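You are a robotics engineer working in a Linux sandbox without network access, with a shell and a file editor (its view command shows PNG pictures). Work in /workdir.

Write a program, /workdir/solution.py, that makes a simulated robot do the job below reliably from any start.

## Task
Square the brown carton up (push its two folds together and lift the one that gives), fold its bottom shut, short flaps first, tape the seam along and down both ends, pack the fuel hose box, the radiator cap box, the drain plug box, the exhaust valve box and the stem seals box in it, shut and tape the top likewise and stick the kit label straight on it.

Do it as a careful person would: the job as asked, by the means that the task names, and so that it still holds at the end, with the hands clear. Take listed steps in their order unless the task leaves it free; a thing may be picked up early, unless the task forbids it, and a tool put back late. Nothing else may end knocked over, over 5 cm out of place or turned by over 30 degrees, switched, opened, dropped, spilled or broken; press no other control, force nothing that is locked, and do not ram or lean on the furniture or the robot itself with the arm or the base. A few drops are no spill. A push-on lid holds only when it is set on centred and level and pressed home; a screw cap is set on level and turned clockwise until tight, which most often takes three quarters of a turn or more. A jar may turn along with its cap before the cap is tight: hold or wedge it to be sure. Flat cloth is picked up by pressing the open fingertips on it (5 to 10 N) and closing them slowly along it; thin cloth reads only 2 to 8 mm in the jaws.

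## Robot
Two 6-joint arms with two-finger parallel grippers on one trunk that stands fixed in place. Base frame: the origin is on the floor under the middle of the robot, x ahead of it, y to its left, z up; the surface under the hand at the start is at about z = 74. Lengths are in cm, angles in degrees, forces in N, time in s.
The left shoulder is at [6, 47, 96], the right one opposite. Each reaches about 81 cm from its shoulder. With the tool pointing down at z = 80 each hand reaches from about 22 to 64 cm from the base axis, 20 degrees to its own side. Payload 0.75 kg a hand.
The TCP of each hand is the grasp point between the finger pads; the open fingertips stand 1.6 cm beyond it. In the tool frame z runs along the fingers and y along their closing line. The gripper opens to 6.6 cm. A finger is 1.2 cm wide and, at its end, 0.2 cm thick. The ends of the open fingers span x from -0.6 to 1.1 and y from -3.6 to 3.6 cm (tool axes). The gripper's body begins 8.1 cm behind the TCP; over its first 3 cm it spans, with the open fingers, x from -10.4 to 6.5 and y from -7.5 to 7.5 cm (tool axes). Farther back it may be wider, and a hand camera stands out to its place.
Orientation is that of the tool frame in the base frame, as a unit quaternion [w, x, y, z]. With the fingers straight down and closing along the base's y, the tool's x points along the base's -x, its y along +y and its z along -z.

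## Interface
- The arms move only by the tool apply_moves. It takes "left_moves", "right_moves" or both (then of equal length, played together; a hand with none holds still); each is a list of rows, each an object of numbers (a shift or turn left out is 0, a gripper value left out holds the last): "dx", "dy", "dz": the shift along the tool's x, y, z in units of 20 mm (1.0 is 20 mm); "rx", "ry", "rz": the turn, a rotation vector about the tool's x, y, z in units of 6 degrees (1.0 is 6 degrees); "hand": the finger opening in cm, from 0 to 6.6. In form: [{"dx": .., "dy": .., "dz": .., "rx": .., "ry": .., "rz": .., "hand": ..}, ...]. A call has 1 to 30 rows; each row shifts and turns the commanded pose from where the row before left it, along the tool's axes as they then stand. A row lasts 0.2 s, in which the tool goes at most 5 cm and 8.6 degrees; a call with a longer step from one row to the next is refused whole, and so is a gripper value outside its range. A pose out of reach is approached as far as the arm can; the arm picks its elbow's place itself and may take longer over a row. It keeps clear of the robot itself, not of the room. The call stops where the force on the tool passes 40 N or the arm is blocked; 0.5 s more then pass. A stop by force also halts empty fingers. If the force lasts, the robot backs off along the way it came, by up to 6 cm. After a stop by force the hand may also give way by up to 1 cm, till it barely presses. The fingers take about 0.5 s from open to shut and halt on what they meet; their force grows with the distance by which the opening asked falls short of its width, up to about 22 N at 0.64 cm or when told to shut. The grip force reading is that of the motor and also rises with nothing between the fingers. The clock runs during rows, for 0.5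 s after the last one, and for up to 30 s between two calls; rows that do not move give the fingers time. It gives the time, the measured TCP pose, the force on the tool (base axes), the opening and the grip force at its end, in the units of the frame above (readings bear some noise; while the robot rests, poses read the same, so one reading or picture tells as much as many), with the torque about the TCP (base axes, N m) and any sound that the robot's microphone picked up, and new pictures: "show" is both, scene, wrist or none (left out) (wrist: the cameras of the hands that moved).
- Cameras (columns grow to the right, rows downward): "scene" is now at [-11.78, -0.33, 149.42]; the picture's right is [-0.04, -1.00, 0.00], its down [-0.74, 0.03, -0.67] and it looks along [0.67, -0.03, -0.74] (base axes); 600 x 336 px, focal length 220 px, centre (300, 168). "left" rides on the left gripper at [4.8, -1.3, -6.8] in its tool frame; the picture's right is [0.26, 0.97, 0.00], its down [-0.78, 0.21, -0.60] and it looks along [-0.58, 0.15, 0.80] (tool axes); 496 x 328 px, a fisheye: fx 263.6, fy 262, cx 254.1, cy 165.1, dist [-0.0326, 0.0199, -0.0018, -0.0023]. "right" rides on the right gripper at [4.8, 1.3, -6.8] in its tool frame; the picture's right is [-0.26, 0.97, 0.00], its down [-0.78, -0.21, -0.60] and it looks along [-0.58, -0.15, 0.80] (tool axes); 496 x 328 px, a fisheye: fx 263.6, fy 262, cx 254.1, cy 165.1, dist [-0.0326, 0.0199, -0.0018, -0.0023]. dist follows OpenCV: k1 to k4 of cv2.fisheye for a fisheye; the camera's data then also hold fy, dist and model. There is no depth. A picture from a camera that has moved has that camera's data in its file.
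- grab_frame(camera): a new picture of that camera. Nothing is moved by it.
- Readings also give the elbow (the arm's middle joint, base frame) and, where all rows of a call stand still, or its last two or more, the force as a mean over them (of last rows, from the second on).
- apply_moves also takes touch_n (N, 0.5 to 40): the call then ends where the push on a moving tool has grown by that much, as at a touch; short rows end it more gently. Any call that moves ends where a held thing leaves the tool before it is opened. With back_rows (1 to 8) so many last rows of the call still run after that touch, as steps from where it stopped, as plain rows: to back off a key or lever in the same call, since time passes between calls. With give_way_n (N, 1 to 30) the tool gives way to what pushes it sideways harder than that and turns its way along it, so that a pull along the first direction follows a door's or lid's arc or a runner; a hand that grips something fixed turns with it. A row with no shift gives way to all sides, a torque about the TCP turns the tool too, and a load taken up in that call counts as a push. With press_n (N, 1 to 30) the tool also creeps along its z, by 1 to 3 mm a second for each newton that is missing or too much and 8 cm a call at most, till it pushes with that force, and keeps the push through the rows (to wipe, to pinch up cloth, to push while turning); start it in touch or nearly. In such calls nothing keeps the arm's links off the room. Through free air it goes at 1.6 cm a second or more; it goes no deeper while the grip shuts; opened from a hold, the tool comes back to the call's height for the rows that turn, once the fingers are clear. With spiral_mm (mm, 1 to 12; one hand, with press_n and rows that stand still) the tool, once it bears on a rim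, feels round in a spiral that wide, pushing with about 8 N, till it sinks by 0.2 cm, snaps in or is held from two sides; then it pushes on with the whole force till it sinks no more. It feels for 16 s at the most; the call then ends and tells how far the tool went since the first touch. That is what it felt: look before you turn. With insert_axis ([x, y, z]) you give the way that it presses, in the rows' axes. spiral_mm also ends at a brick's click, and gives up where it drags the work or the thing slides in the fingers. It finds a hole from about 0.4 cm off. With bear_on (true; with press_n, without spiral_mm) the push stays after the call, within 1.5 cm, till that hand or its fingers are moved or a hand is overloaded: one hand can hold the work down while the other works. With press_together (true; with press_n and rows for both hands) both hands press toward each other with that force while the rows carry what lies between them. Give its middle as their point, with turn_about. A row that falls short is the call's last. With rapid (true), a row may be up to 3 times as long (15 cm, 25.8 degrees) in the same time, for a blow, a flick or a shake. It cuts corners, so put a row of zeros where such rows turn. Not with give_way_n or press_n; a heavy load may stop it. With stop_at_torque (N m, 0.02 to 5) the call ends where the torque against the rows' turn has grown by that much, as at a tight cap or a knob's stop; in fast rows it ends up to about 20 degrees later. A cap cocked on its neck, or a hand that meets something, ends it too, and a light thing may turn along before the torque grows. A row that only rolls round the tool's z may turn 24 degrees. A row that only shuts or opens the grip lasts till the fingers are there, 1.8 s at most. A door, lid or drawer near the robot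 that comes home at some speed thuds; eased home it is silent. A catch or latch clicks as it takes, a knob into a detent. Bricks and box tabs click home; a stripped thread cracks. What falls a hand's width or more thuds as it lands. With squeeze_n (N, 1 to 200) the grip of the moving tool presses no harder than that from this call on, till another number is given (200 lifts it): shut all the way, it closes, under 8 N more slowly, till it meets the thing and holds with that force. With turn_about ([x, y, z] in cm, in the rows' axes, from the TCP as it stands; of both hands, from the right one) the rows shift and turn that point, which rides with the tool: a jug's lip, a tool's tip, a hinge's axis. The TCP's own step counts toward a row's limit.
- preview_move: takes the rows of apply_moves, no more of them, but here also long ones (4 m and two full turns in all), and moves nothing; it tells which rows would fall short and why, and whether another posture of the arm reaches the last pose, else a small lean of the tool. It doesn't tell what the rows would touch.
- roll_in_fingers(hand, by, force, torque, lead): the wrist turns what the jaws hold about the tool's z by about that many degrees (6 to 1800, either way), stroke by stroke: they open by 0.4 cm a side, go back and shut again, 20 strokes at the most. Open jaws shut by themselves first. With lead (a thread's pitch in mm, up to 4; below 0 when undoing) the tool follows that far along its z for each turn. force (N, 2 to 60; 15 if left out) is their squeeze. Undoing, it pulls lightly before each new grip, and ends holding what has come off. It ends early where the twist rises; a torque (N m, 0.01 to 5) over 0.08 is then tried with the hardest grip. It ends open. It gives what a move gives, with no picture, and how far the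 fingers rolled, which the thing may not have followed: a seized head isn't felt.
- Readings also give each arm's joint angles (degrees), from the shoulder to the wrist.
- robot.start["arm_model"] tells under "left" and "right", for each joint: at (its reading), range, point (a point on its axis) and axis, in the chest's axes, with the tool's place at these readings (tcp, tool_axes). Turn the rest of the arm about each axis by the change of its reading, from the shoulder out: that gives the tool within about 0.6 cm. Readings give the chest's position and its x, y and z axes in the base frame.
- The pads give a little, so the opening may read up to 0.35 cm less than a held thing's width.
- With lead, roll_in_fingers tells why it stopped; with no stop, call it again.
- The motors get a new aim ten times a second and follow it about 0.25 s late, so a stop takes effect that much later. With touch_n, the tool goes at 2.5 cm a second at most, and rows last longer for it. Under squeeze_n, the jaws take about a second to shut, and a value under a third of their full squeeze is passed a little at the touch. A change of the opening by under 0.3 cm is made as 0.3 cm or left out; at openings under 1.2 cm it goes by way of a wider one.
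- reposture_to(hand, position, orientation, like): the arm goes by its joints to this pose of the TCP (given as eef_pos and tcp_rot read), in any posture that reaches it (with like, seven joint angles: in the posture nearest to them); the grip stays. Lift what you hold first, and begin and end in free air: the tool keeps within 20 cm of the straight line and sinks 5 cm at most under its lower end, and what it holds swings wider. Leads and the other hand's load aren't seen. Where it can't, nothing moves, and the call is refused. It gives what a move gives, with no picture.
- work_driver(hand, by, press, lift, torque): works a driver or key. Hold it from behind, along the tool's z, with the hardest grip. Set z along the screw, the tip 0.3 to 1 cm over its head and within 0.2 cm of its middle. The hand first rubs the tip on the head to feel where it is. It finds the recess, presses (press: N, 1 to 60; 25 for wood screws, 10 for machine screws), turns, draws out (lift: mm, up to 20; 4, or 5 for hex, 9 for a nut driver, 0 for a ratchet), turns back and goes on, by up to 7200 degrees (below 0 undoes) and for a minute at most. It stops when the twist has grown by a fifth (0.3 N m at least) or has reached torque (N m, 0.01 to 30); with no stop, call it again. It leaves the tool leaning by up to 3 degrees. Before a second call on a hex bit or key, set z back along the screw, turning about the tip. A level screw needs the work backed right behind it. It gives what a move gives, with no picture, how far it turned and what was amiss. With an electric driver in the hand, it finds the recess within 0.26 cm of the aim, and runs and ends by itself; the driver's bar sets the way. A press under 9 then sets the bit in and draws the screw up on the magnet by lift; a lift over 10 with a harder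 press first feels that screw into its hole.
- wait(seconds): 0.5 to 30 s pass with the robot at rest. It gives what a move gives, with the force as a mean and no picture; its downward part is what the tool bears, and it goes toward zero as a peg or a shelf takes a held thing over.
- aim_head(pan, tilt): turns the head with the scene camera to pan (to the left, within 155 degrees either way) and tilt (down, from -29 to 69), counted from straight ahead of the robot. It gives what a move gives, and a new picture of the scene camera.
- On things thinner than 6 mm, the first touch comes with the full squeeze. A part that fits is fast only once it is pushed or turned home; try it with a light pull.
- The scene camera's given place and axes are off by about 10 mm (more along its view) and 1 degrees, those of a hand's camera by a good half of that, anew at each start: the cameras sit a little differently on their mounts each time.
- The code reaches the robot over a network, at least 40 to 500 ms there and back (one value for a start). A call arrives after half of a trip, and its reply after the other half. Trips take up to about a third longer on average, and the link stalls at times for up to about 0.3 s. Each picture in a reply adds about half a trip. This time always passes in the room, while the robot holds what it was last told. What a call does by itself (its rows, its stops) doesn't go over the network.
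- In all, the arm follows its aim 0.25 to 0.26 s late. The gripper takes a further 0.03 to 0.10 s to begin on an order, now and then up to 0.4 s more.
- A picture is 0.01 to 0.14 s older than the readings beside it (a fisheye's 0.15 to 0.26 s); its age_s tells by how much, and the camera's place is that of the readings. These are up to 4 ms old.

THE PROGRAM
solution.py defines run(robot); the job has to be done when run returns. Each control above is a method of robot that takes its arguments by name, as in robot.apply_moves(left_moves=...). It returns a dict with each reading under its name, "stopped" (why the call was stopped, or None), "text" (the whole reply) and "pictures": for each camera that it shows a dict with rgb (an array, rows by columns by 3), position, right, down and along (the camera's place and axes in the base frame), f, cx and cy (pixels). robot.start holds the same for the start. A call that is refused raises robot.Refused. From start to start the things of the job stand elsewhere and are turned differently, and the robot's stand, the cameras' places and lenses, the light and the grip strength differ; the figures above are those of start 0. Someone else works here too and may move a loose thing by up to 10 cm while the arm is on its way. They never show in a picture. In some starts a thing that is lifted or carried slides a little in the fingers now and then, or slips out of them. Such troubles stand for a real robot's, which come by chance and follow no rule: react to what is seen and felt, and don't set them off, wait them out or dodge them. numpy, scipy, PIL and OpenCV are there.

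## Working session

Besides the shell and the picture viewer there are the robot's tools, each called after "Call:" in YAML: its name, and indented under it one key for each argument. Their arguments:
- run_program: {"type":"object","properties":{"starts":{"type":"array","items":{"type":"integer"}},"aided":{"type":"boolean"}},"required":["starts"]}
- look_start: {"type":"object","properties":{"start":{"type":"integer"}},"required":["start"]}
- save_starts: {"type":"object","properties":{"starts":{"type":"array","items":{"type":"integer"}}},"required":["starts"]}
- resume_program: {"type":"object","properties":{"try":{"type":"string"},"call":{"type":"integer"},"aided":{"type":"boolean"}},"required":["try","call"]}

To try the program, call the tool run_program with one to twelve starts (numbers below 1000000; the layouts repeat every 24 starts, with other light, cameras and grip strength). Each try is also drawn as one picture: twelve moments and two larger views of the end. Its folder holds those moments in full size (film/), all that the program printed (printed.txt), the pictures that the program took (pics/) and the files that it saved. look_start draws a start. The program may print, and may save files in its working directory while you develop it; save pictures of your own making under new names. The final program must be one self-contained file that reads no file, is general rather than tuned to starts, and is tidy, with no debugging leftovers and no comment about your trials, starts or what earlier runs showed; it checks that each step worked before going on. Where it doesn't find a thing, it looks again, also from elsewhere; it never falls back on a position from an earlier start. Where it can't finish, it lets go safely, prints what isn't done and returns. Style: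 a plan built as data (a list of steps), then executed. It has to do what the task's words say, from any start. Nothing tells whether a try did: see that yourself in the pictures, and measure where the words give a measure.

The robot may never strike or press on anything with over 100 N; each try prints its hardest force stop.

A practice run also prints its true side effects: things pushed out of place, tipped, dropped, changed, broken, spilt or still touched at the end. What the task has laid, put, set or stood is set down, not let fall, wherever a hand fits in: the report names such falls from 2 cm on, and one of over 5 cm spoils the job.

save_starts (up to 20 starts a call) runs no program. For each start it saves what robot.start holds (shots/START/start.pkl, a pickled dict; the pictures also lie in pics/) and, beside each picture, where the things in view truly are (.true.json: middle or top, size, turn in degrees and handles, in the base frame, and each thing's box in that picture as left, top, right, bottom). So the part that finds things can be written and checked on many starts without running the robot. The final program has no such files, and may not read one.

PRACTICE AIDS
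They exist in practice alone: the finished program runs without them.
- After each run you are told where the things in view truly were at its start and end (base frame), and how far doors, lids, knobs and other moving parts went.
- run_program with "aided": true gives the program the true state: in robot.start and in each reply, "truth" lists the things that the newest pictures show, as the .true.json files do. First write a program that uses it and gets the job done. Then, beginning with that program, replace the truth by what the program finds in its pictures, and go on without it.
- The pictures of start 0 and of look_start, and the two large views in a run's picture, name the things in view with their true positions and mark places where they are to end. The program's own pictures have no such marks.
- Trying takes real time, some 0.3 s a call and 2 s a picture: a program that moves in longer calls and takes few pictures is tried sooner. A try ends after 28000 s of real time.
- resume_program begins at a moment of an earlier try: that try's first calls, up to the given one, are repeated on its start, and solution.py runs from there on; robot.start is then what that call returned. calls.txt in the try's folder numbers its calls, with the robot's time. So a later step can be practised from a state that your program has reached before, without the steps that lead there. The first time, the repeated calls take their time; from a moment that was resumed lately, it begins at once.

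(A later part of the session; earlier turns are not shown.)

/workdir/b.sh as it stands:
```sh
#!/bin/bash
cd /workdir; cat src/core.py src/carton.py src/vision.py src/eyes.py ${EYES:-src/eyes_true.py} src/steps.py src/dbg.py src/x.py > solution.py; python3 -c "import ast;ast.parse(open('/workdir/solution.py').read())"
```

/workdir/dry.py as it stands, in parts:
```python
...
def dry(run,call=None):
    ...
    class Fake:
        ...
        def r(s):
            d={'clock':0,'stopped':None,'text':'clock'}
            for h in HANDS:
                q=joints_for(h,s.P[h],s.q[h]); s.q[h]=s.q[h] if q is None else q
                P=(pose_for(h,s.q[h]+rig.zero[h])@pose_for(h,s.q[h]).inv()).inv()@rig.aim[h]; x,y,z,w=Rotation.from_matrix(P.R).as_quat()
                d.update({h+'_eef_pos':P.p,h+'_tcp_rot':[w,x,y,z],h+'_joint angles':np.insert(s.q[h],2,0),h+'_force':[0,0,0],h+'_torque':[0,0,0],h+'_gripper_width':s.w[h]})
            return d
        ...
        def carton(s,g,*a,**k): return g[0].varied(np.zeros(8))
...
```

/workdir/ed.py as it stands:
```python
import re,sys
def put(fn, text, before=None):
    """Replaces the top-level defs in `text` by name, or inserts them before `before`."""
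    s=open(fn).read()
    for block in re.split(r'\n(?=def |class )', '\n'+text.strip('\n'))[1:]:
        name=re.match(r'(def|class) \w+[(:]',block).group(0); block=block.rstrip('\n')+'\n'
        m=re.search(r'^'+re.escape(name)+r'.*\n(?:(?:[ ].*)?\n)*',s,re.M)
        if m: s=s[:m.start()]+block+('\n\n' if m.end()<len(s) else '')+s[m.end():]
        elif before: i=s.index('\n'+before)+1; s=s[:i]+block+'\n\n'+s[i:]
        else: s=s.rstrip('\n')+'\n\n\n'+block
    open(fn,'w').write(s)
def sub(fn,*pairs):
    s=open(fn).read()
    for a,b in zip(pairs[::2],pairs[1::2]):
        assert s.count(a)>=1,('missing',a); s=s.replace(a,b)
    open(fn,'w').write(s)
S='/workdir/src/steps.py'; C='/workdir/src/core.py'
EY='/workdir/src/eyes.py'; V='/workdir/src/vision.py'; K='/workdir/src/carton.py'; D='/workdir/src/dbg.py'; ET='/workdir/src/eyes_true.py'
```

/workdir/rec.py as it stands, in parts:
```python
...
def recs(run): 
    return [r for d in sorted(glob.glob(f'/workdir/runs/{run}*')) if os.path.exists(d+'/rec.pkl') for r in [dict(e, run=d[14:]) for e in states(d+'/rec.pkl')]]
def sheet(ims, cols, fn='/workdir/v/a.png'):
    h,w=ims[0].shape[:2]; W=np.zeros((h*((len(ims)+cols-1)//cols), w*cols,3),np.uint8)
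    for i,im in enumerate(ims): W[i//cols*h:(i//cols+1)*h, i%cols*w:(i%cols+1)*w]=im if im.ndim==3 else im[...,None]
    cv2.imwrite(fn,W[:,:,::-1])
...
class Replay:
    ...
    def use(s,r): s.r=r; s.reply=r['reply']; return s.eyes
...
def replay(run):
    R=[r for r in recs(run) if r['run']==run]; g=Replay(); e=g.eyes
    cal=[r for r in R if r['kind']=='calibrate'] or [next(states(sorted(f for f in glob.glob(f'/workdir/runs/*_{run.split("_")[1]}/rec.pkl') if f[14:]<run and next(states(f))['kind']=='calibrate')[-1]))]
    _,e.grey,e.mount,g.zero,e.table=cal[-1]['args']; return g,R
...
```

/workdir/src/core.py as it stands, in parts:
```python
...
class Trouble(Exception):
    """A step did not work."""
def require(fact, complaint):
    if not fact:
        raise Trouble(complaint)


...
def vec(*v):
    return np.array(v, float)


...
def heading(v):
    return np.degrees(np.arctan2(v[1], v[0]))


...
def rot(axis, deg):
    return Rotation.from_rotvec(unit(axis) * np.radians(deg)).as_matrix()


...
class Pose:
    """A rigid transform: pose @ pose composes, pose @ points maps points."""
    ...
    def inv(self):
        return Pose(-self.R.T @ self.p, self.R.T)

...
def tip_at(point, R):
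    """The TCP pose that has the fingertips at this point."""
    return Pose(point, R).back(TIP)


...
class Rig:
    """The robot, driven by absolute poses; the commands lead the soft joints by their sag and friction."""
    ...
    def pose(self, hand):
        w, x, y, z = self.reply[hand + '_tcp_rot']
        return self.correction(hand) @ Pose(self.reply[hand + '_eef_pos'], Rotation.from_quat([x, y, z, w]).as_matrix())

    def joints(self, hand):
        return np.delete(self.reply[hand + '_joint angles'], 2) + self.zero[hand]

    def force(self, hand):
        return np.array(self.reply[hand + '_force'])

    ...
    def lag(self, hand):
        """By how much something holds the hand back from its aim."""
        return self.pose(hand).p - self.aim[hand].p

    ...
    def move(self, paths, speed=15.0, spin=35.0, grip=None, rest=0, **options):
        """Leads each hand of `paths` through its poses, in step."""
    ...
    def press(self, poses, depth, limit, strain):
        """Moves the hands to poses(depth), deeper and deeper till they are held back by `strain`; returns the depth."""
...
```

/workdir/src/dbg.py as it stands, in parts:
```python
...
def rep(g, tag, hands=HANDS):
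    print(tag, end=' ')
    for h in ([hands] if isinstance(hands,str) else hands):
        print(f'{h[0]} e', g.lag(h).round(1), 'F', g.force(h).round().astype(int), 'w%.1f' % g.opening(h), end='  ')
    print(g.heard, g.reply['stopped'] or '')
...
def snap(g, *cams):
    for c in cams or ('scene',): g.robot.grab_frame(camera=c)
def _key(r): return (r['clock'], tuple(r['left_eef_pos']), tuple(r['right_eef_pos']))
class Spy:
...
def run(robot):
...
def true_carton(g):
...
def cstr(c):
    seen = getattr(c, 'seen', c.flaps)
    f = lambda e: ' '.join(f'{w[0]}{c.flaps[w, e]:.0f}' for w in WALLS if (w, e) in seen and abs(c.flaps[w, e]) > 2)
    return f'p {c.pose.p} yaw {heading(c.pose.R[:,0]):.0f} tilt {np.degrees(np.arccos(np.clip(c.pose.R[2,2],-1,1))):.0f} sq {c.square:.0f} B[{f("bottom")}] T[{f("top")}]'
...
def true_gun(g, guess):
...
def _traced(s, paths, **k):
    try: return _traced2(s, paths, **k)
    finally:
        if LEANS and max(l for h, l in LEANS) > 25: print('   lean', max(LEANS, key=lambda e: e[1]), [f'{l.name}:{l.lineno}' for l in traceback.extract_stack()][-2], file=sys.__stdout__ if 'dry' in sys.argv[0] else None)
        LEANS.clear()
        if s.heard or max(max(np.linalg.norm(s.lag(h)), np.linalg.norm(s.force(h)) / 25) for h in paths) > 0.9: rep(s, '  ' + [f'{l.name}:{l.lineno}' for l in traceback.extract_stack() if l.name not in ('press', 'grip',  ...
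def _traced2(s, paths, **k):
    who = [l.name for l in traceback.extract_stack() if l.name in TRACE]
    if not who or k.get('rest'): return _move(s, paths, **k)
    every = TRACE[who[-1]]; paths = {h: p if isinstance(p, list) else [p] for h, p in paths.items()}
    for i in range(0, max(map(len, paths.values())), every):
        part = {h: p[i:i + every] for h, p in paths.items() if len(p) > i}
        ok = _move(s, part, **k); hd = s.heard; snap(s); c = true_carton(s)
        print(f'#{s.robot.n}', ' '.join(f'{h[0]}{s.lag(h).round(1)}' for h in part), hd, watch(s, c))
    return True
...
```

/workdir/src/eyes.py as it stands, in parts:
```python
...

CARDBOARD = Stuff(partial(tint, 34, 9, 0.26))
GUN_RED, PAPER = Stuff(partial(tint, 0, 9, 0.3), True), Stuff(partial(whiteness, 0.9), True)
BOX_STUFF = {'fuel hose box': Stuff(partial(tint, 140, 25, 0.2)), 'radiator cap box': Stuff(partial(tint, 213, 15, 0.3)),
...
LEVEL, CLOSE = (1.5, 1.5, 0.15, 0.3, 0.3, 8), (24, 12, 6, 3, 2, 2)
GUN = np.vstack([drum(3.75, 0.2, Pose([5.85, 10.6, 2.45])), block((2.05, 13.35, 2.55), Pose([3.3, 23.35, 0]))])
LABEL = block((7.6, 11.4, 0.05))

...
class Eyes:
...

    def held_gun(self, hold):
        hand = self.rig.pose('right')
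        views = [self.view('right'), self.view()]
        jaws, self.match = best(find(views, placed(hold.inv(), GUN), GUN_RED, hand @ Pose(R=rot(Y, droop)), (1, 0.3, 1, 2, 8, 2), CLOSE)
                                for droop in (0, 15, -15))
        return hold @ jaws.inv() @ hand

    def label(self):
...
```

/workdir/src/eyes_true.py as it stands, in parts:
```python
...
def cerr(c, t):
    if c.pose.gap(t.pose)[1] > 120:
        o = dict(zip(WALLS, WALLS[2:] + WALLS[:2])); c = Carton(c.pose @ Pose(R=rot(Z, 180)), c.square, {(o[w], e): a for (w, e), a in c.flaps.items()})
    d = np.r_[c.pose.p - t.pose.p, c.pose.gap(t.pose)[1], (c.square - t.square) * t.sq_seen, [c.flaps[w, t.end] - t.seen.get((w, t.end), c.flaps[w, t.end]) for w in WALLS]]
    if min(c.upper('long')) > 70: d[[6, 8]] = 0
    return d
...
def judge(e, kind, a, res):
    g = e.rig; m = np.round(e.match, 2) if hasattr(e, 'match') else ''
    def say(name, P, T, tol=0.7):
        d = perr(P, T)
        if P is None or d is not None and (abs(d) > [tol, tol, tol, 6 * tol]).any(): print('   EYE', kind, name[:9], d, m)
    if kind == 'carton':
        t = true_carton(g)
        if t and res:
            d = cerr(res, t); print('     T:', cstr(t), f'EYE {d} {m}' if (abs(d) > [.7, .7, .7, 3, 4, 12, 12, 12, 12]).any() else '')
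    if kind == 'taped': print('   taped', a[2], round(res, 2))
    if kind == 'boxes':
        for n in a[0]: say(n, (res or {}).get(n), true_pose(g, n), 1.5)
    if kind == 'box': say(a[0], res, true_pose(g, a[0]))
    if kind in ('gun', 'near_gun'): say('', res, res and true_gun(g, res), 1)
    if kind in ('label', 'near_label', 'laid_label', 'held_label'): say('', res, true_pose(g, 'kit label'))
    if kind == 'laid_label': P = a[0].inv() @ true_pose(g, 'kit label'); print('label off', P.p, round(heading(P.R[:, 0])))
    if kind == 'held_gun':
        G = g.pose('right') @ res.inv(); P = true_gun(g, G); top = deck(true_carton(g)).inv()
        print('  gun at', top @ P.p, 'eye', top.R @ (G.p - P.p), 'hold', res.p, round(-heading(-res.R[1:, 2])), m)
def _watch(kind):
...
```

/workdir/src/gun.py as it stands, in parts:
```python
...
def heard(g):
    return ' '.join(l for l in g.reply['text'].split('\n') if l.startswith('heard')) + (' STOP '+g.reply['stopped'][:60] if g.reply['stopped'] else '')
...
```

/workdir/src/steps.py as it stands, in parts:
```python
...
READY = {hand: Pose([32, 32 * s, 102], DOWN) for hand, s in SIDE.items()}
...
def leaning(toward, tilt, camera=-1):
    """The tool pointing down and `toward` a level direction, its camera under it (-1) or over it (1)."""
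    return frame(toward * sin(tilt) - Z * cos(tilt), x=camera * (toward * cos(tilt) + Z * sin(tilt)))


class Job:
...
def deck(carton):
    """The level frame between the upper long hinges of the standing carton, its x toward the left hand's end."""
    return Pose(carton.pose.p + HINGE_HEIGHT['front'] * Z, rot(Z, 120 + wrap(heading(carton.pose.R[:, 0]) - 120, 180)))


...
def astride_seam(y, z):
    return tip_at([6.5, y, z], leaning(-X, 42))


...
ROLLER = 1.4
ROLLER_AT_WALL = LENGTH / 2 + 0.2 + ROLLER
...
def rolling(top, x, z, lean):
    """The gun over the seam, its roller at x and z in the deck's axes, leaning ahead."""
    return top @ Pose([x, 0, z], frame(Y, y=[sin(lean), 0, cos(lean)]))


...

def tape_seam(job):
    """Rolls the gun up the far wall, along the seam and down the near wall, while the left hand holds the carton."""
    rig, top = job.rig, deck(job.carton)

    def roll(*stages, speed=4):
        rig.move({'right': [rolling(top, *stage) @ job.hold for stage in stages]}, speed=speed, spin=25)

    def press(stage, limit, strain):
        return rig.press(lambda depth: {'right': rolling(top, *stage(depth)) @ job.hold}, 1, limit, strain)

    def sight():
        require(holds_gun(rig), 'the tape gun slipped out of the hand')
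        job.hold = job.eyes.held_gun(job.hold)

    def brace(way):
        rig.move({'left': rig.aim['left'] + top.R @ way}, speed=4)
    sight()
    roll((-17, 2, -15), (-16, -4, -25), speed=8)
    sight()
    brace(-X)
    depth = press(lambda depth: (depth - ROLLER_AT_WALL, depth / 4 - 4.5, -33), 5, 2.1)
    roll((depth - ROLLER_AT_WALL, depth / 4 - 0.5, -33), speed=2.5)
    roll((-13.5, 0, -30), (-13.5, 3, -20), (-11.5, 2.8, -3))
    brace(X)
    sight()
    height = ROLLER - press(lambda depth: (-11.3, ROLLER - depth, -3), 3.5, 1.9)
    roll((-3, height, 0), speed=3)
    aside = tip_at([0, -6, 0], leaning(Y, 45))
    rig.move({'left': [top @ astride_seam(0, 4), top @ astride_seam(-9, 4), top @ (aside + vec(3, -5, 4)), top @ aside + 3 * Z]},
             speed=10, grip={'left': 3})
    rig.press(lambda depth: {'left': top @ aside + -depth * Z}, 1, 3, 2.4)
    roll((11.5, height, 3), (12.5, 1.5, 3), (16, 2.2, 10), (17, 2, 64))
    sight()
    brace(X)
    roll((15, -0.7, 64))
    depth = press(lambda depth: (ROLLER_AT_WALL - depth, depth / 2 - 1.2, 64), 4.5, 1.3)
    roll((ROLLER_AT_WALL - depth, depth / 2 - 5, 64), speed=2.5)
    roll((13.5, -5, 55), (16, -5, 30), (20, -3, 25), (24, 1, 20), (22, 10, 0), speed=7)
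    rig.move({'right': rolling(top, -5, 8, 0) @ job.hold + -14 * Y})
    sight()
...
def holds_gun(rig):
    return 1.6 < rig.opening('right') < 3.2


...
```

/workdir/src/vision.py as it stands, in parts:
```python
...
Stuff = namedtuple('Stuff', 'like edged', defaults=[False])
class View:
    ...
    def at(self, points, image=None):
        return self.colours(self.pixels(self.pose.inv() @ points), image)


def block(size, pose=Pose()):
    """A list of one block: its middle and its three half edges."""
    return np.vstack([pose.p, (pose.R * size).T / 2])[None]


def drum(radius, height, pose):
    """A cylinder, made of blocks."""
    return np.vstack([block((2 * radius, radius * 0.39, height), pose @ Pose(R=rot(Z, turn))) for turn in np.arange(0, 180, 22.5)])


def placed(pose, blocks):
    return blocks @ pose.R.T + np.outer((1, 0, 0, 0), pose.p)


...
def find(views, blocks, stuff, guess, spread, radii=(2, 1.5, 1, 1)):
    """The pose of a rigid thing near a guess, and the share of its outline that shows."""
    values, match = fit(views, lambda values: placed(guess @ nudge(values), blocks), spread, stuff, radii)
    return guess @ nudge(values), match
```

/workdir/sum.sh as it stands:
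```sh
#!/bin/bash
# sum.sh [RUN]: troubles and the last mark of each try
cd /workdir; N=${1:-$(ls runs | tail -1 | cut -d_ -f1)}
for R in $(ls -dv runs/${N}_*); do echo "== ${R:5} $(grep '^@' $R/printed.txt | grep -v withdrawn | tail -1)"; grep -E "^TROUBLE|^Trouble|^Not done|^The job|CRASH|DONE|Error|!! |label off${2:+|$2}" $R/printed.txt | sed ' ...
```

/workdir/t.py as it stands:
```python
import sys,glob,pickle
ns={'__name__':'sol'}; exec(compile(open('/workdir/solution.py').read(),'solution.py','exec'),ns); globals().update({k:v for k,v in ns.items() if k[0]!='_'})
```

```bash
cd /workdir && cat > e.py <<'EOF'
from ed import *
sub(EY,"""GUN = np.vstack([drum(3.75, 0.2, Pose([5.85, 10.6, 2.45])), block((2.05, 13.35, 2.55), Pose([3.3, 23.35, 0]))])
""","""HANDLE, HUB = block((2.05, 13.35, 2.55), Pose([3.3, 23.35, 0])), Pose([5.8, 10.5, 0])
GUN = np.vstack([HANDLE, drum(3.75, 0.2, HUB + 2.45 * Z)])
LOADED_GUN = np.vstack([HANDLE, drum(5.3, 4.9, HUB), block((11.6, 0.05, 4.8), Pose([3.8, 2.65, 0], rot(Z, 31)))])
""",
"CARDBOARD = Stuff(partial(tint, 34, 9, 0.26))\n","CARDBOARD, RED_OR_TAPE = Stuff(partial(tint, 34, 9, 0.26)), Stuff(partial(tint, 16, 22, 0.5), True)\n",
"""    def held_gun(self, hold):
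""","""    def held_gun(self, hold):
        \"\"\"The right hand's pose in the axes of the gun that it holds, from a guess at it.\"\"\"
""",
"""        return hold @ jaws.inv() @ hand
""","""        hub, self.match = find(views[1:], placed(HUB.inv(), LOADED_GUN), RED_OR_TAPE, jaws @ hold.inv() @ HUB, (0.8, 0.8, 4, 14, 4, 4), (4, 3, 3, 2, 2, 1.5, 1))
        return HUB @ hub.inv() @ hand
""")
put(S,'''
def sight_gun(job):
    require(holds_gun(job.rig), 'the tape gun slipped out of the hand')
    job.hold = job.eyes.held_gun(job.hold)
def stroke(job, start, end, inward, lean, strain):
    """Rolls the gun from start to end, (x, z) in the deck's axes; where the tape sticks it is heard to rip off its roll."""
    rig = job.rig
    for aside in (0, 0.9, -0.9, 1.8, -1.8):
        def gun(point, depth):
            return {'right': rolling(deck(job.carton) @ Pose(aside * Y), *(point + depth * vec(*inward)), lean) @ job.hold}
        rig.move(gun(start, -2), speed=5, spin=25)
        sight_gun(job)
        rig.move(gun(start, -1.2), speed=5, spin=25)
        depth = rig.press(partial(gun, start), 1, 4.5, strain)
        rig.move(gun(end, depth), speed=1.6)
        if rig.heard.count('rip') >= np.linalg.norm(np.subtract(end, start)) // 2.2:
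            return
        rig.move(gun(end, -2), speed=5)
    raise Trouble('the tape does not stick')
''','def tape_seam')
put(S,'''
def tape_seam(job):
    """Rolls the gun up the far wall, along the seam and down the near wall, while the left hand holds the carton."""
    rig, top = job.rig, deck(job.carton)

    def carry(*stages):
        rig.move({'right': [rolling(top, *stage) @ job.hold for stage in stages]}, speed=7, spin=25)

    def brace(way):
        rig.move({'left': rig.aim['left'] + top.R @ way}, speed=4)
    sight_gun(job)
    carry((-17, 2, -15), (-16, -3, -25))
    brace(-X)
    stroke(job, (-ROLLER_AT_WALL, -4.2), (-ROLLER_AT_WALL, -0.5), (1, 0.3), -33, 2.1)
    carry((-14, 0, -30), (-13.5, 3, -20))
    brace(X)
    stroke(job, (-11, ROLLER), (-3, ROLLER), (0, -1), -2, 1.9)
    aside = tip_at([0, -6, 0], leaning(Y, 45))
    rig.move({'left': [top @ astride_seam(0, 4), top @ astride_seam(-9, 4), top @ (aside + vec(3, -5, 4)), top @ aside + 3 * Z]},
             speed=10, grip={'left': 3})
    rig.press(lambda depth: {'left': top @ aside + -depth * Z}, 1, 3, 2.4)
    stroke(job, (-3, ROLLER), (11, ROLLER), (0, -1), 2, 1.9)
    carry((11.5, 3, 3), (14.5, 3, 10), (15, 3, 64))
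    sight_gun(job)
    brace(X)
    stroke(job, (ROLLER_AT_WALL, -1.2), (ROLLER_AT_WALL, -4.5), (-1, 0.5), 64, 1.3)
    carry((14, -4.5, 55), (16, -4.5, 30), (20, -3, 25), (24, 1, 20), (22, 10, 0))
    rig.move({'right': rolling(top, -5, 8, 0) @ job.hold + -14 * Y})
    sight_gun(job)
    brace(-X)
    rig.move({'left': [rig.aim['left'] + 6 * Z, READY['left']]})
''')
s=open(D).read()
a=s.index("        if s.heard or max("); b=s.index("def _traced2")
s=s[:a]+'''        names = [l.name for l in traceback.extract_stack()]
        if 'tape_seam' in names:
            HEARD.append(s.heard.replace('heard:', '').replace('rip', 'r').replace('snap', 'S').replace(',', '').replace(' ', ''))
            if k.get('speed') == 1.6 or k.get('speed') == 7 and 'S' in HEARD[-1]: print('  tape', ''.join(HEARD), true_roller(s) * (k['speed'] < 7)); HEARD.clear()
        elif s.heard or max(max(np.linalg.norm(s.lag(h)) / LOUD, np.linalg.norm(s.force(h)) / 32) for h in paths) > 0.9: rep(s, '  ' + [f'{l.name}:{l.lineno}' for l in traceback.extract_stack() if l.name not in ('press', '_pressed', 'grip', 'approach', 'roll', 'lower', 'brace')][-2], list(paths))
HEARD = []; LOUD = 3.3
def true_roller(s):
    if not getattr(s.robot, 'truth', None): return ''
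    snap(s); Q = deck(true_carton(s)).inv() @ true_gun(s, s.pose('right') @ s.robot.job.hold.inv())
    return '(%.1f,%.1f,%.1f,%.0f lag %.1f)' % (*Q.p, heading((Q.R[2, 1], Q.R[0, 1])), np.linalg.norm(s.lag('right')))
_press = Rig.press
def _pressed(s, *a):
    depth = _press(s, *a)
    if traceback.extract_stack()[-2].name == 'stroke': HEARD.append(f' d{depth:.1f}{true_roller(s)} ')
    return depth
Rig.press = _pressed
'''+s[b:]
open(D,'w').write(s)
sub(ET,"""        print('  gun at',""","""        if abs(top.R @ (G.p - P.p)).max() > 0.9: print('  gun at',""",
"""d = cerr(res, t); print('     T:', cstr(t), f'EYE {d} {m}' if (abs(d) > [.7, .7, .7, 3, 4, 12, 12, 12, 12]).any() else '')""",
"""d = cerr(res, t); print('     T:', cstr(t), f'EYE {d} {m}' if (abs(d) > [.9, .9, .9, 3, 4, 22, 22, 22, 22]).any() else '')""")
EOF
python3 e.py && ./b.sh && H=142 ./dry.py 094_start5
```

```text
DRY FAIL 094_start5 3 tape_seam the tape does not stick ['tape_seam:1285 stroke(job, (-ROLLER_AT_WALL, -4.2), (-ROLLER_AT_WALL, -0.5), (1, 0.3)', "stroke:1270 raise Trouble('the tape does not stick')"]
```

Call:
run_program:
  starts: [1,6,7]
  aided: true

```text
start 1: the program ran to its end; ended at 695 s after 371 calls; force stops 0; side effects: kit valve was dropped, not set down; exhaust valve box was let fall 14 cm into its place; picture: runs/107_start1/film.png
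truly, at the start (base frame, cm): fuel hose box middle [43.6, 32.1, 76.0], turned -37.0 degrees; brown carton inside top [41.0, -3.5, 82.8], turned -104.0 degrees; radiator cap box middle [38.1, 45.1, 76.0], turned 112.0 degrees; drain plug box middle [34.7, 22.9, 75.3], turned 1.0 degrees; exhaust valve box middle [52.3, 15.8, 75.4], turned 106.0 degrees; stem seals box middle [31.3, 31.8, 75.1], turned 11.0 degrees; kit label middle [55.9, -44.1, 81.5], turned -66.0 degrees; brown carton back wall middle [41.4, -21.1, 75.2], turned to 178.0 degrees (shut 90.0, open 0.0); brown carton back bottom flap middle [32.2, -18.8, 75.2], turned to 0.0 degrees (shut 90.0, open 0.0); brown carton front bottom flap middle [36.3, -2.3, 74.2], turned to 0.0 degrees (shut 90.0, open 0.0); brown carton back top flap middle [50.5, -23.3, 75.2], turned to 0.0 degrees (shut 90.0, open 0.0); brown carton left wall middle [46.2, -1.1, 74.9], turned to 2.0 degrees (shut 90.0, open 0.0); brown carton left bottom flap middle [37.5, 1.0, 74.9], turned to 0.0 degrees (shut 90.0, open 0.0); brown carton front top flap middle [54.5, -6.8, 74.2], turned to 0.0 degrees (shut 90.0, open 0.0); brown carton left top flap middle [54.9, -3.3, 74.9], turned to 0.0 degrees (shut 90.0, open 0.0); red tape gun middle [37.1, -47.2, 76.9], turned 70.0 degrees
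truly, at the end (base frame, cm): 
truly, parts that move: brown carton back wall turns from 90 (shut) to 0 (open) degrees: 178 at the start, 63.9 to 178 on the way, 91.9 at the end; brown carton back bottom flap turns from 90 (shut) to 0 (open) degrees: 0 at the start, -4.5 to 90.4 on the way, 90.3 at the end; brown carton front bottom flap turns from 90 (shut) to 0 (open) degrees: 0 at the start, -1.4 to 90.6 on the way, 90.4 at the end; brown carton back top flap turns from 90 (shut) to 0 (open) degrees: 0 at the start, -56.2 to 36.2 on the way, -26.2 at the end; brown carton left wall turns from 90 (shut) to 0 (open) degrees: 2 at the start, 2 to 116.1 on the way, 88.1 at the end; brown carton left bottom flap turns from 90 (shut) to 0 (open) degrees: 0 at the start, -9.9 to 168.7 on the way, 90.2 at the end; brown carton front top flap turns from 90 (shut) to 0 (open) degrees: 0 at the start, -55.3 to 5.1 on the way, -25.6 at the end; brown carton left top flap turns from 90 (shut) to 0 (open) degrees: 0 at the start, -62.4 to 0.2 on the way, -29.5 at the end

start 6: the program ran to its end; ended at 1251 s after 718 calls; force stops 0; side effects: none; picture: runs/107_start6/film.png
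truly, at the start (base frame, cm): brown carton middle [43.5, -1.5, 74.2], turned -90.0 degrees; fuel hose box middle [44.0, 20.5, 76.0], turned -93.0 degrees; brown carton inside top [39.0, -1.5, 82.8], turned -90.0 degrees; radiator cap box middle [34.8, 38.8, 76.0], turned -96.0 degrees; drain plug box middle [62.0, 18.9, 75.3], turned -63.0 degrees; exhaust valve box middle [52.5, 25.9, 75.4], turned 75.0 degrees; stem seals box middle [42.1, 39.4, 75.1], turned 74.0 degrees; kit label middle [58.5, -50.5, 81.5], turned -90.0 degrees; brown carton back bottom flap middle [34.1, -18.5, 75.2], turned to 0.0 degrees (shut 90.0, open 0.0); brown carton front bottom flap middle [34.1, -1.5, 74.2], turned to 0.0 degrees (shut 90.0, open 0.0); brown carton back wall middle [43.5, -18.5, 75.2], turned to 178.0 degrees (shut 90.0, open 0.0); brown carton left bottom flap middle [34.5, 2.0, 74.9], turned to 0.0 degrees (shut 90.0, open 0.0); brown carton left wall middle [43.5, 2.0, 74.9], turned to 2.0 degrees (shut 90.0, open 0.0); brown carton back top flap middle [52.9, -18.5, 75.2], turned to 0.0 degrees (shut 90.0, open 0.0); brown carton front top flap middle [52.9, -1.5, 74.2], turned to 0.0 degrees (shut 90.0, open 0.0); brown carton left top flap middle [52.5, 2.0, 74.9], turned to 0.0 degrees (shut 90.0, open 0.0)
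truly, at the end (base frame, cm): brown carton middle [40.7, 0.3, 79.2], turned -37.0 degrees; kit label middle [33.5, -10.9, 84.5], turned -127.0 degrees; brown carton back top flap middle [33.4, -10.5, 84.3], turned to 90.1 degrees (shut 90.0, open 0.0); brown carton back wall middle [30.8, -13.9, 79.2], turned to 92.1 degrees (shut 90.0, open 0.0); brown carton right top flap middle [42.0, -11.6, 83.5], turned to 95.5 degrees (shut 90.0, open 0.0); red tape gun middle [36.1, -49.8, 76.9], turned 91.0 degrees; brown carton right wall middle [45.5, -14.1, 79.2], turned to 87.9 degrees (shut 90.0, open 0.0); brown carton front top flap middle [38.1, -3.1, 84.3], turned to 90.2 degrees (shut 90.0, open 0.0); brown carton left top flap middle [29.5, -2.0, 83.9], turned to 89.9 degrees (shut 90.0, open 0.0); brown carton left wall middle [25.9, 0.5, 79.2], turned to 87.9 degrees (shut 90.0, open 0.0); label feeder middle [61.4, -50.5, 77.7], turned -91.0 degrees
truly, parts that move: brown carton back bottom flap turns from 90 (shut) to 0 (open) degrees: 0 at the start, -4.7 to 90.5 on the way, 90 at the end; brown carton front bottom flap turns from 90 (shut) to 0 (open) degrees: 0 at the start, -1.5 to 90.5 on the way, 90.1 at the end; brown carton back wall turns from 90 (shut) to 0 (open) degrees: 178 at the start, 70.9 to 178 on the way, 92.1 at the end; brown carton left bottom flap turns from 90 (shut) to 0 (open) degrees: 0 at the start, -11.2 to 165.1 on the way, 89.9 at the end; brown carton left wall turns from 90 (shut) to 0 (open) degrees: 2 at the start, 2 to 109.1 on the way, 87.9 at the end; brown carton back top flap turns from 90 (shut) to 0 (open) degrees: 0 at the start, -59.5 to 90.4 on the way, 90.1 at the end; brown carton front top flap turns from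 90 (shut) to 0 (open) degrees: 0 at the start, -59.2 to 90.3 on the way, 90.2 at the end; brown carton left top flap turns from 90 (shut) to 0 (open) degrees: 0 at the start, -66.3 to 98.8 on the way, 89.9 at the end

start 7: the program ran to its end; ended at 865 s after 449 calls; force stops 0; side effects: none; picture: runs/107_start7/film.png
truly, at the start (base frame, cm): brown carton middle [38.3, 6.0, 74.2], turned -65.0 degrees; fuel hose box middle [57.3, 24.3, 76.0], turned -76.0 degrees; brown carton inside top [34.3, 4.1, 82.8], turned -65.0 degrees; radiator cap box middle [27.1, 52.5, 76.0], turned 109.0 degrees; drain plug box middle [27.7, 25.7, 75.3], turned 114.0 degrees; exhaust valve box middle [38.4, 26.0, 75.4], turned -146.0 degrees; stem seals box middle [38.4, 38.0, 75.1], turned -105.0 degrees; kit label middle [66.3, -35.4, 81.5], turned -119.0 degrees; brown carton back bottom flap middle [37.0, -13.4, 75.2], turned to 0.0 degrees (shut 90.0, open 0.0); brown carton front bottom flap middle [29.8, 2.0, 74.2], turned to 0.0 degrees (shut 90.0, open 0.0); brown carton left bottom flap middle [28.7, 5.4, 74.9], turned to 0.0 degrees (shut 90.0, open 0.0); brown carton back wall middle [45.5, -9.4, 75.2], turned to 178.0 degrees (shut 90.0, open 0.0); brown carton left wall middle [36.8, 9.2, 74.9], turned to 2.0 degrees (shut 90.0, open 0.0); brown carton back top flap middle [54.0, -5.4, 75.2], turned to 0.0 degrees (shut 90.0, open 0.0); brown carton front top flap middle [46.8, 10.0, 74.2], turned to 0.0 degrees (shut 90.0, open 0.0); brown carton left top flap middle [45.0, 13.0, 74.9], turned to 0.0 degrees (shut 90.0, open 0.0)
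truly, at the end (base frame, cm): brown carton middle [40.9, 1.7, 79.2], turned -42.0 degrees; fuel hose box middle [33.4, -5.0, 76.6], turned -132.0 degrees; brown carton inside top [35.1, -4.8, 74.8], turned -42.0 degrees; radiator cap box middle [29.1, -0.8, 79.3], turned -132.0 degrees; drain plug box middle [29.0, -1.1, 76.0], turned -132.0 degrees; exhaust valve box middle [36.9, -7.7, 76.0], turned -131.0 degrees; stem seals box middle [38.4, 38.0, 75.1], turned -105.0 degrees; kit label middle [66.3, -35.4, 81.5], turned -119.0 degrees; brown carton back top flap middle [28.5, -13.2, 88.1], turned to -27.5 degrees (shut 90.0, open 0.0); brown carton right top flap middle [46.2, -14.5, 87.6], turned to -31.8 degrees (shut 90.0, open 0.0); red tape gun middle [43.2, -41.2, 76.9], turned 92.0 degrees; brown carton back wall middle [29.8, -11.7, 79.2], turned to 92.2 degrees (shut 90.0, open 0.0); brown carton left top flap middle [24.6, 4.5, 87.6], turned to -30.7 degrees (shut 90.0, open 0.0); brown carton right wall middle [44.5, -13.1, 79.2], turned to 87.8 degrees (shut 90.0, open 0.0); brown carton front top flap middle [42.2, 3.2, 88.1], turned to -27.5 degrees (shut 90.0, open 0.0); brown carton right bottom flap middle [41.1, -10.3, 74.6], turned to 90.0 degrees (shut 90.0, open 0.0)
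truly, parts that move: brown carton back bottom flap turns from 90 (shut) to 0 (open) degrees: 0 at the start, -5 to 90.4 on the way, 90.2 at the end; brown carton front bottom flap turns from 90 (shut) to 0 (open) degrees: 0 at the start, -1.5 to 90.5 on the way, 90.1 at the end; brown carton left bottom flap turns from 90 (shut) to 0 (open) degrees: 0 at the start, -11.1 to 165.8 on the way, 90 at the end; brown carton back wall turns from 90 (shut) to 0 (open) degrees: 178 at the start, 70.9 to 178 on the way, 92.2 at the end; brown carton left wall turns from 90 (shut) to 0 (open) degrees: 2 at the start, 2 to 109.1 on the way, 87.8 at the end; brown carton back top flap turns from 90 (shut) to 0 (open) degrees: 0 at the start, -58.7 to 36.1 on the way, -27.5 at the end; brown carton front top flap turns from 90 (shut) to 0 (open) degrees: 0 at the start, -58.2 to 6 on the way, -27.5 at the end; brown carton left top flap turns from 90 (shut) to 0 (open) degrees: 0 at the start, -63.9 to 0.8 on the way, -30.7 at the end
```

```bash
cd /workdir && L=30 ./sum.sh "" "  tape |taped|gun at"
```

```text
== 107_start1 @353 t661 5 pack drain plug box
 !! stop at call 177 row 1 (left hand): the held thing left the tool
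 tape r d3.2(-13.6,-0.5,-4.7,-25 lag 2.0) rr (-13.6,-0.5,-1.0,-25 lag 1.9)
 tape r d2.4(-10.3,0.3,1.4,-3 lag 2.0) rrrr (-2.4,0.3,1.4,-3 lag 2.0)
 gun at [-2.3 0.5 4.1] eye [-0.4 -0.6 -1. ] hold [ 3.5 19.5 0.5] -36 0.44
 tape d3.0(-2.1,0.2,1.4,-1 lag 2.0) rrrrrrr (11.8,-0.3,1.4,-1 lag 1.9)
 tape r d4.5(13.6,-0.8,-0.4,59 lag 0.8) r (13.6,-0.9,-3.7,59 lag 0.7)
 tape S 
 taped -11 1.0
 taped 14.5 1.0
 taped -16.5 1.0
 !! stop at call 360 row 5 (left hand): the held thing left the tool
TROUBLE pack:1397 the held thing slipped out
CRASH Traceback (most recent call last):
KeyError: 'exhaust valve box'
== 107_start6 @718 t1249 11 press_label
 !! stop at call 178 row 2 (right hand): the held thing left the tool
 !! stop at call 179 ft hand): the held thing left the tool
 tape r d3.9(-13.6,0.2,-5.2,-22 lag 2.2) rr (-13.7,0.2,-1.7,-21 lag 1.8)
 tape rr d4.3(-6.8,-0.0,1.3,-18 lag 1.9) rrrr (0.8,0.5,1.3,-15 lag 2.1)
 gun at [-1.4 0.2 4.7] eye [-1.1 -0.3 -1. ] hold [ 3.4 18.8 -0.4] -53 0.4
 tape r d3.0(-1.2,0.7,1.4,-4 lag 1.9) rrrrrr (13.2,1.3,0.7,-5 lag 1.2)
 tape r d2.8(13.7,0.1,-0.8,63 lag 1.2) r (13.6,-0.1,-3.6,64 lag 1.0)
 tape S 
 taped -11 1.0
 taped 14.5 1.0
 taped -16.5 1.0
 !! stop at call 462 row 2 (right hand): the held thing left the tool
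 tape r d3.9(-13.7,-0.1,-4.7,-21 lag 2.1) rr (-13.8,0.1,-1.4,-20 lag 1.6)
 tape r d3.3(-8.9,-0.4,1.4,-9 lag 1.9) rrrr (-0.9,0.2,1.4,-9 lag 1.9)
 gun at [-0.8 0. 4.8] eye [-1.1 -0.3 -0.6] hold [ 3.3 18.5 -0.4] -53 0.41
 tape d2.9(-0.9,-0.7,1.4,-3 lag 1.9) rrrrrr (13.5,-0.4,0.0,-3 lag 0.8)
 !! stop at call 550 row 4 (right hand): the arm was blocked (hand on the robot's bod
TROUBLE tape_seam:1297 stroke:1265 _pressed:1741 press:298 
 tape r d4.1(-13.7,0.6,-5.0,-21 lag 2.1) rr (-13.8,0.4,-1.6,-19 lag 1.7)
 tape r d3.4(-9.0,-0.3,1.4,-8 lag 1.9) rrrr (-0.8,0.0,1.5,-9 lag 1.9)
 gun at [-0.7 0.6 4.8] eye [-1.2 -0.8 -0.8] hold [ 3.4 18.8 -0.5] -53 0.43
 tape d3.0(-0.6,-0.5,1.4,-4 lag 1.8) rrrrrr (13.6,-0.0,-0.1,-4 lag 0.5)
 tape r d1.9(13.7,-0.2,-1.0,64 lag 1.2) rr (13.7,-0.2,-4.0,64 lag 1.1)
 tape S 
 taped -11 1.0
 taped 14.5 1.0
 taped -16.5 1.0
label off [-0. 0.5 -0.1] -1
label off [-0. 0.5 -0.1] 0
DONE
== 107_start7 @421 t818 7 pack fuel hose box
 !! stop at call 165 row 2 (right hand): the held thing left the tool
 tape r d4.5(-13.6,1.6,-5.7,-18 lag 2.1) (-13.8,1.7,-1.9,-16 lag 1.7)
 tape d4.5(-13.7,2.5,-5.7,-18 lag 2.0) (-13.8,2.3,-2.0,-17 lag 1.6)
 tape d4.5(-13.7,0.7,-6.0,-18 lag 1.9) r (-13.9,0.6,-2.5,-17 lag 1.7)
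 tape rr d2.5(-9.1,0.3,1.4,-8 lag 1.9) rrrr (-1.4,0.7,1.4,-7 lag 2.0)
 gun at [-1.5 0.4 4.8] eye [-1. -0.5 -0.8] hold [ 3.7 19.5 -0.8] -54 0.49
 tape d2.8(-1.2,0.6,1.4,-3 lag 2.0) rrrrrr (13.0,1.1,0.5,-3 lag 1.2)
 tape r d4.5(13.7,-0.3,-0.3,61 lag 1.1) r (13.6,-0.3,-3.2,62 lag 1.0)
 tape S 
 taped -11 1.0
 taped 14.5 1.0
 taped -16.5 1.0
TROUBLE pack:1409 the radiator cap box is not seen in the carton
CRASH Traceback (most recent call last):
KeyError: 'radiator cap box'
```

```bash
cd /workdir && sed -i "s/'text':'clock'/'text':'heard: '+'rip, '*12/" dry.py; grep -A6 "call 360" runs/107_start1/printed.txt | cut -c1-170; grep -B2 -A4 "call 550" runs/107_start6/printed.txt | cut -c1-250; grep -B4 "^TROUBLE" runs/107_start7/printed.txt | cut -c1-170
cat > at.py <<'EOF'
#!/usr/bin/env python3
# at.py RUN:CALL:cam[:step] ...: the recorded picture of that camera at or before a call (step -1: the one before, 1: the next)
from rec import *
ims=[]
for a in sys.argv[1:]:
    run,call,cam,*st=a.split(':'); cam={'s':'scene','l':'left','r':'right'}[cam]
    R=[r for r in recs(run) if cam in r['pics'] and r['run']==run]; i=max(i for i,r in enumerate(R) if r['n']<=int(call))+int(st[0] if st else 0); r=R[i]; im=r['pics'][cam]['rgb']
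    im=cv2.resize(im[40:260,140:460] if cam=='scene' else im[::-1,::-1],(400,275),interpolation=cv2.INTER_CUBIC); cv2.putText(im,f'{run[4:]} {r["n"]} {r["kind"]}',(3,12),0,.4,(255,255,0)); ims.append(im)
sheet(ims,min(3,len(ims)))
EOF
chmod +x at.py; ./at.py 107_start6:550:s 107_start6:550:s:-1 107_start1:360:l 107_start1:360:s:1 107_start7:440:l 107_start7:440:s:1
```

```text
   !! stop at call 360 row 5 (left hand): the held thing left the tool; the commanded p
  pack:1397 l e [-0.1 -0.  -0. ] F [-1 -1 -1] w0.0  heard: thud 
TROUBLE pack:1397 the held thing slipped out
     T: p [35.3 -5.  79.2] yaw 140 tilt 0 sq 88 B[r91 b90] T[r-30 b-26] 
@371 t692 withdrawn
CRASH Traceback (most recent call last):
  File "solution.py", line 1658, in run
  gun at [-0.8  0.   4.8] eye [-1.1 -0.3 -0.6] hold [ 3.3 18.5 -0.4] -53 0.41
  tape  d2.9(-0.9,-0.7,1.4,-3 lag 1.9) rrrrrr (13.5,-0.4,0.0,-3 lag 0.8)
   !! stop at call 550 row 4 (right hand): the arm was blocked (hand on the robot's bod
     cmd [10.4 15.4 97.8] [10.9 15.1 98. ] [11.4 14.7 98.2] [11.8 14.4 98.5] [12.2 14.  98.7] was [10.12, 15.14, 90.48] is [10.74, 14.52, 89.32] [1.5, -7.4, -2.2] 1.2
TROUBLE tape_seam:1297 stroke:1265 _pressed:1741 press:298 a move was stopped: stopped in row 4 (right hand): the arm was blocked (hand on the robot's body); the command
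  withdraw:1537 r e [-0.1 -0.1 -0.4] F [ 6  3 -2] w2.2  heard: snap 
     T: p [35.5 -5.9 79.2] yaw 141 tilt 0 sq 88 B[] T[f90 r96 b90 l90] 
@421 t818 7 pack fuel hose box
   EYE box radiator  [-0.8  0.1 -0.1  1. ] 0.66
     T: p [35.6 -5.2 79.2] yaw 139 tilt 0 sq 88 B[r90] T[f-28 r-32 b-28 l-31] 
   EYE box radiator  None 0.25
TROUBLE pack:1409 the radiator cap box is not seen in the carton
```

View /workdir/v/a.png

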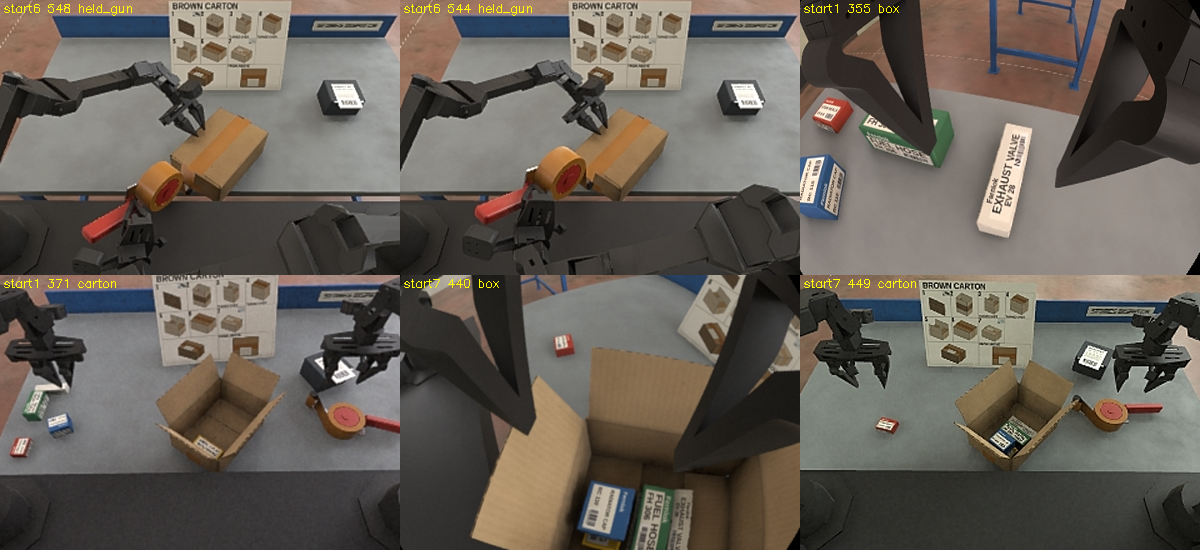

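```bash
cd /workdir && cat > t1.py <<'EOF'
from rec import *
for run in ('107_start6','102_start1'):
  g,R=replay(run)
  for r in R:
    if r['kind']=='held_gun':
        g.use(r); P=g.pose('right')
        if P.p[0]<20 and P.p[2]<101: print(r['n'],P.p,r['reply']['right_eef_pos'],'rail',[P@vec(0,y,-9) for y in (-7.6,7.6)],'cam',P@vec(6.5,1.3,-8),'wrist',P@vec(0,0,-20),g.joints('right').round(),g.force('right'))
print(R[0]['reply']['text'][:300])
EOF
python3 t1.py; grep -h "blocked" runs/0[6-9]*/printed.txt runs/1*/printed.txt | grep -o "blocked ([^)]*" | sort | uniq -c
```

```text
      4 blocked (hand on something outside
      1 blocked (hand on the robot's bod
      1 blocked (hand on the robot's bodyTraceback (most recent call last):
  File "/workdir/t1.py", line 7, in <module>
    if P.p[0]<20 and P.p[2]<101: print(r['n'],P.p,r['reply']['right_eef_pos'],'rail',[P@vec(0,y,-9) for y in (-7.6,7.6)],'cam',P@vec(6.5,1.3,-8),'wrist',P@vec(0,0,-20),g.joints('right').round(),g.force('right'))
                                                                                                                                                                                                  ^^^^^^^
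AttributeError: 'Replay' object has no attribute 'force'
```

```bash
cd /workdir && sed -i "s/g.force('right')/g.reply['right_force']/" t1.py; python3 t1.py | sed 's/array//g; s/  */ /g' | head -8; grep -B3 -A2 "robot's bod" runs/0[6-9]*/printed.txt | cut -c6-200 | head -8
```

```text
258 [ 9.2 10.4 100.6] [7.28, 11.37, 101.08] rail [([ 4. , 5.3, 109.8]), ([-1.3, 8.1, 95.8])] cam [ 4. 1.6 99.4] wrist [ -8.3 2.1 105.5] [106. 38. 73. -80. 77. 37.] [0.9, -0.5, -2.3]
544 [12.1 14.3 98.5] [10.37, 15.22, 99.18] rail [([ 6.9, 9.5, 107.9]), ([ 1. , 13.9, 94.6])] cam [ 5.4 6.4 97.4] wrist [ -6. 8.5 104.7] [102. 52. 48. -73. 82. 31.] [3.2, -8.6, -4.1]
548 [11.5 15. 92.6] [9.6, 16.03, 93.19] rail [([ 5.4, 10.6, 101.6]), ([ 0.9, 14.4, 87.6])] cam [ 5. 7.1 91.1] wrist [-7.1 9.4 97.1] [103. 61. 45. -79. 83. 34.] [3.3, -10.1, -1.9]
642 [11.8 13.1 98.7] [10.06, 14.11, 99.36] rail [([ 6.8, 8.2, 108.2]), ([ 0.7, 12.6, 94.9])] cam [ 5.2 5.2 97.6] wrist [ -6.2 7.1 105. ] [103. 48. 55. -73. 80. 34.] [2.7, -9.1, -3.7]
646 [11.4 13.9 92.7] [9.45, 14.9, 93.2] rail [([ 5.3, 9.4, 101.7]), ([ 0.7, 13.1, 87.7])] cam [ 5. 5.8 91.2] wrist [-7.2 8. 97.2] [103. 57. 53. -79. 82. 38.] [1.2, -4.2, -1.9]
503 [ 7.9 15.1 97.7] [8.21, 15.0, 97.84] rail [([ 2.6, 10.2, 107. ]), ([-3.2, 14.9, 93.7])] cam [ 1.1 7.3 96.4] wrist [-10.4 9.5 103.7] [106. 60. 35. -73. 88. 28.] [4.4, -13.7, -4.3]
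clock: 874.2
left_eef_pos: [30.74, 3.66, 87.2]
060_start6/printed.txt-flat X cam under
060_start6/printed.txt:   !! short at call 1 ["left hand would fall short: row 2 (row 2: the arm would meet the robot's body; short by 9.0 cm and 0.0 degrees; no clear posture reaches the last po
060_start6/printed.txt:   !! short at call 2 ["left hand would fall short: row 2 (row 2: the arm would meet the robot's body; short by 7.1 cm and 0.0 degrees; no clear posture reaches the last po
060_start6/printed.txt:   !! short at call 3 ["left hand would fall short: row 2 (row 2: the arm would meet the robot's body; short by 6.8 cm and 0.0 degrees; no clear posture reaches the last po
060_start6/printed.txt:   !! short at call 4 ["left hand would fall short: row 2 (row 2: the arm would meet the robot's body; short by 6.0 cm and 0.0 degrees; no clear posture reaches the last po
060_start6/printed.txt:   !! short at call 5 ["left hand would fall short: row 2 (row 2: the arm would meet the robot's body; short by 3.4 cm and 0.0 degrees; no clear posture reaches the last po
060_start6/printed.txt-   !! short at call 6 ['left hand would fall short: row 1, 2 (row 1: the arm would meet the other arm; short by 1.7 cm and 5.0 degrees; no clear posture reaches the last po
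060_start6/printed.txt-   !! short at call 7 ['left hand would fall short: row 1, 2 (row 1: the arm would meet the other arm; short by 4.4 cm and 13.0 degrees; no clear posture reaches the last p
```

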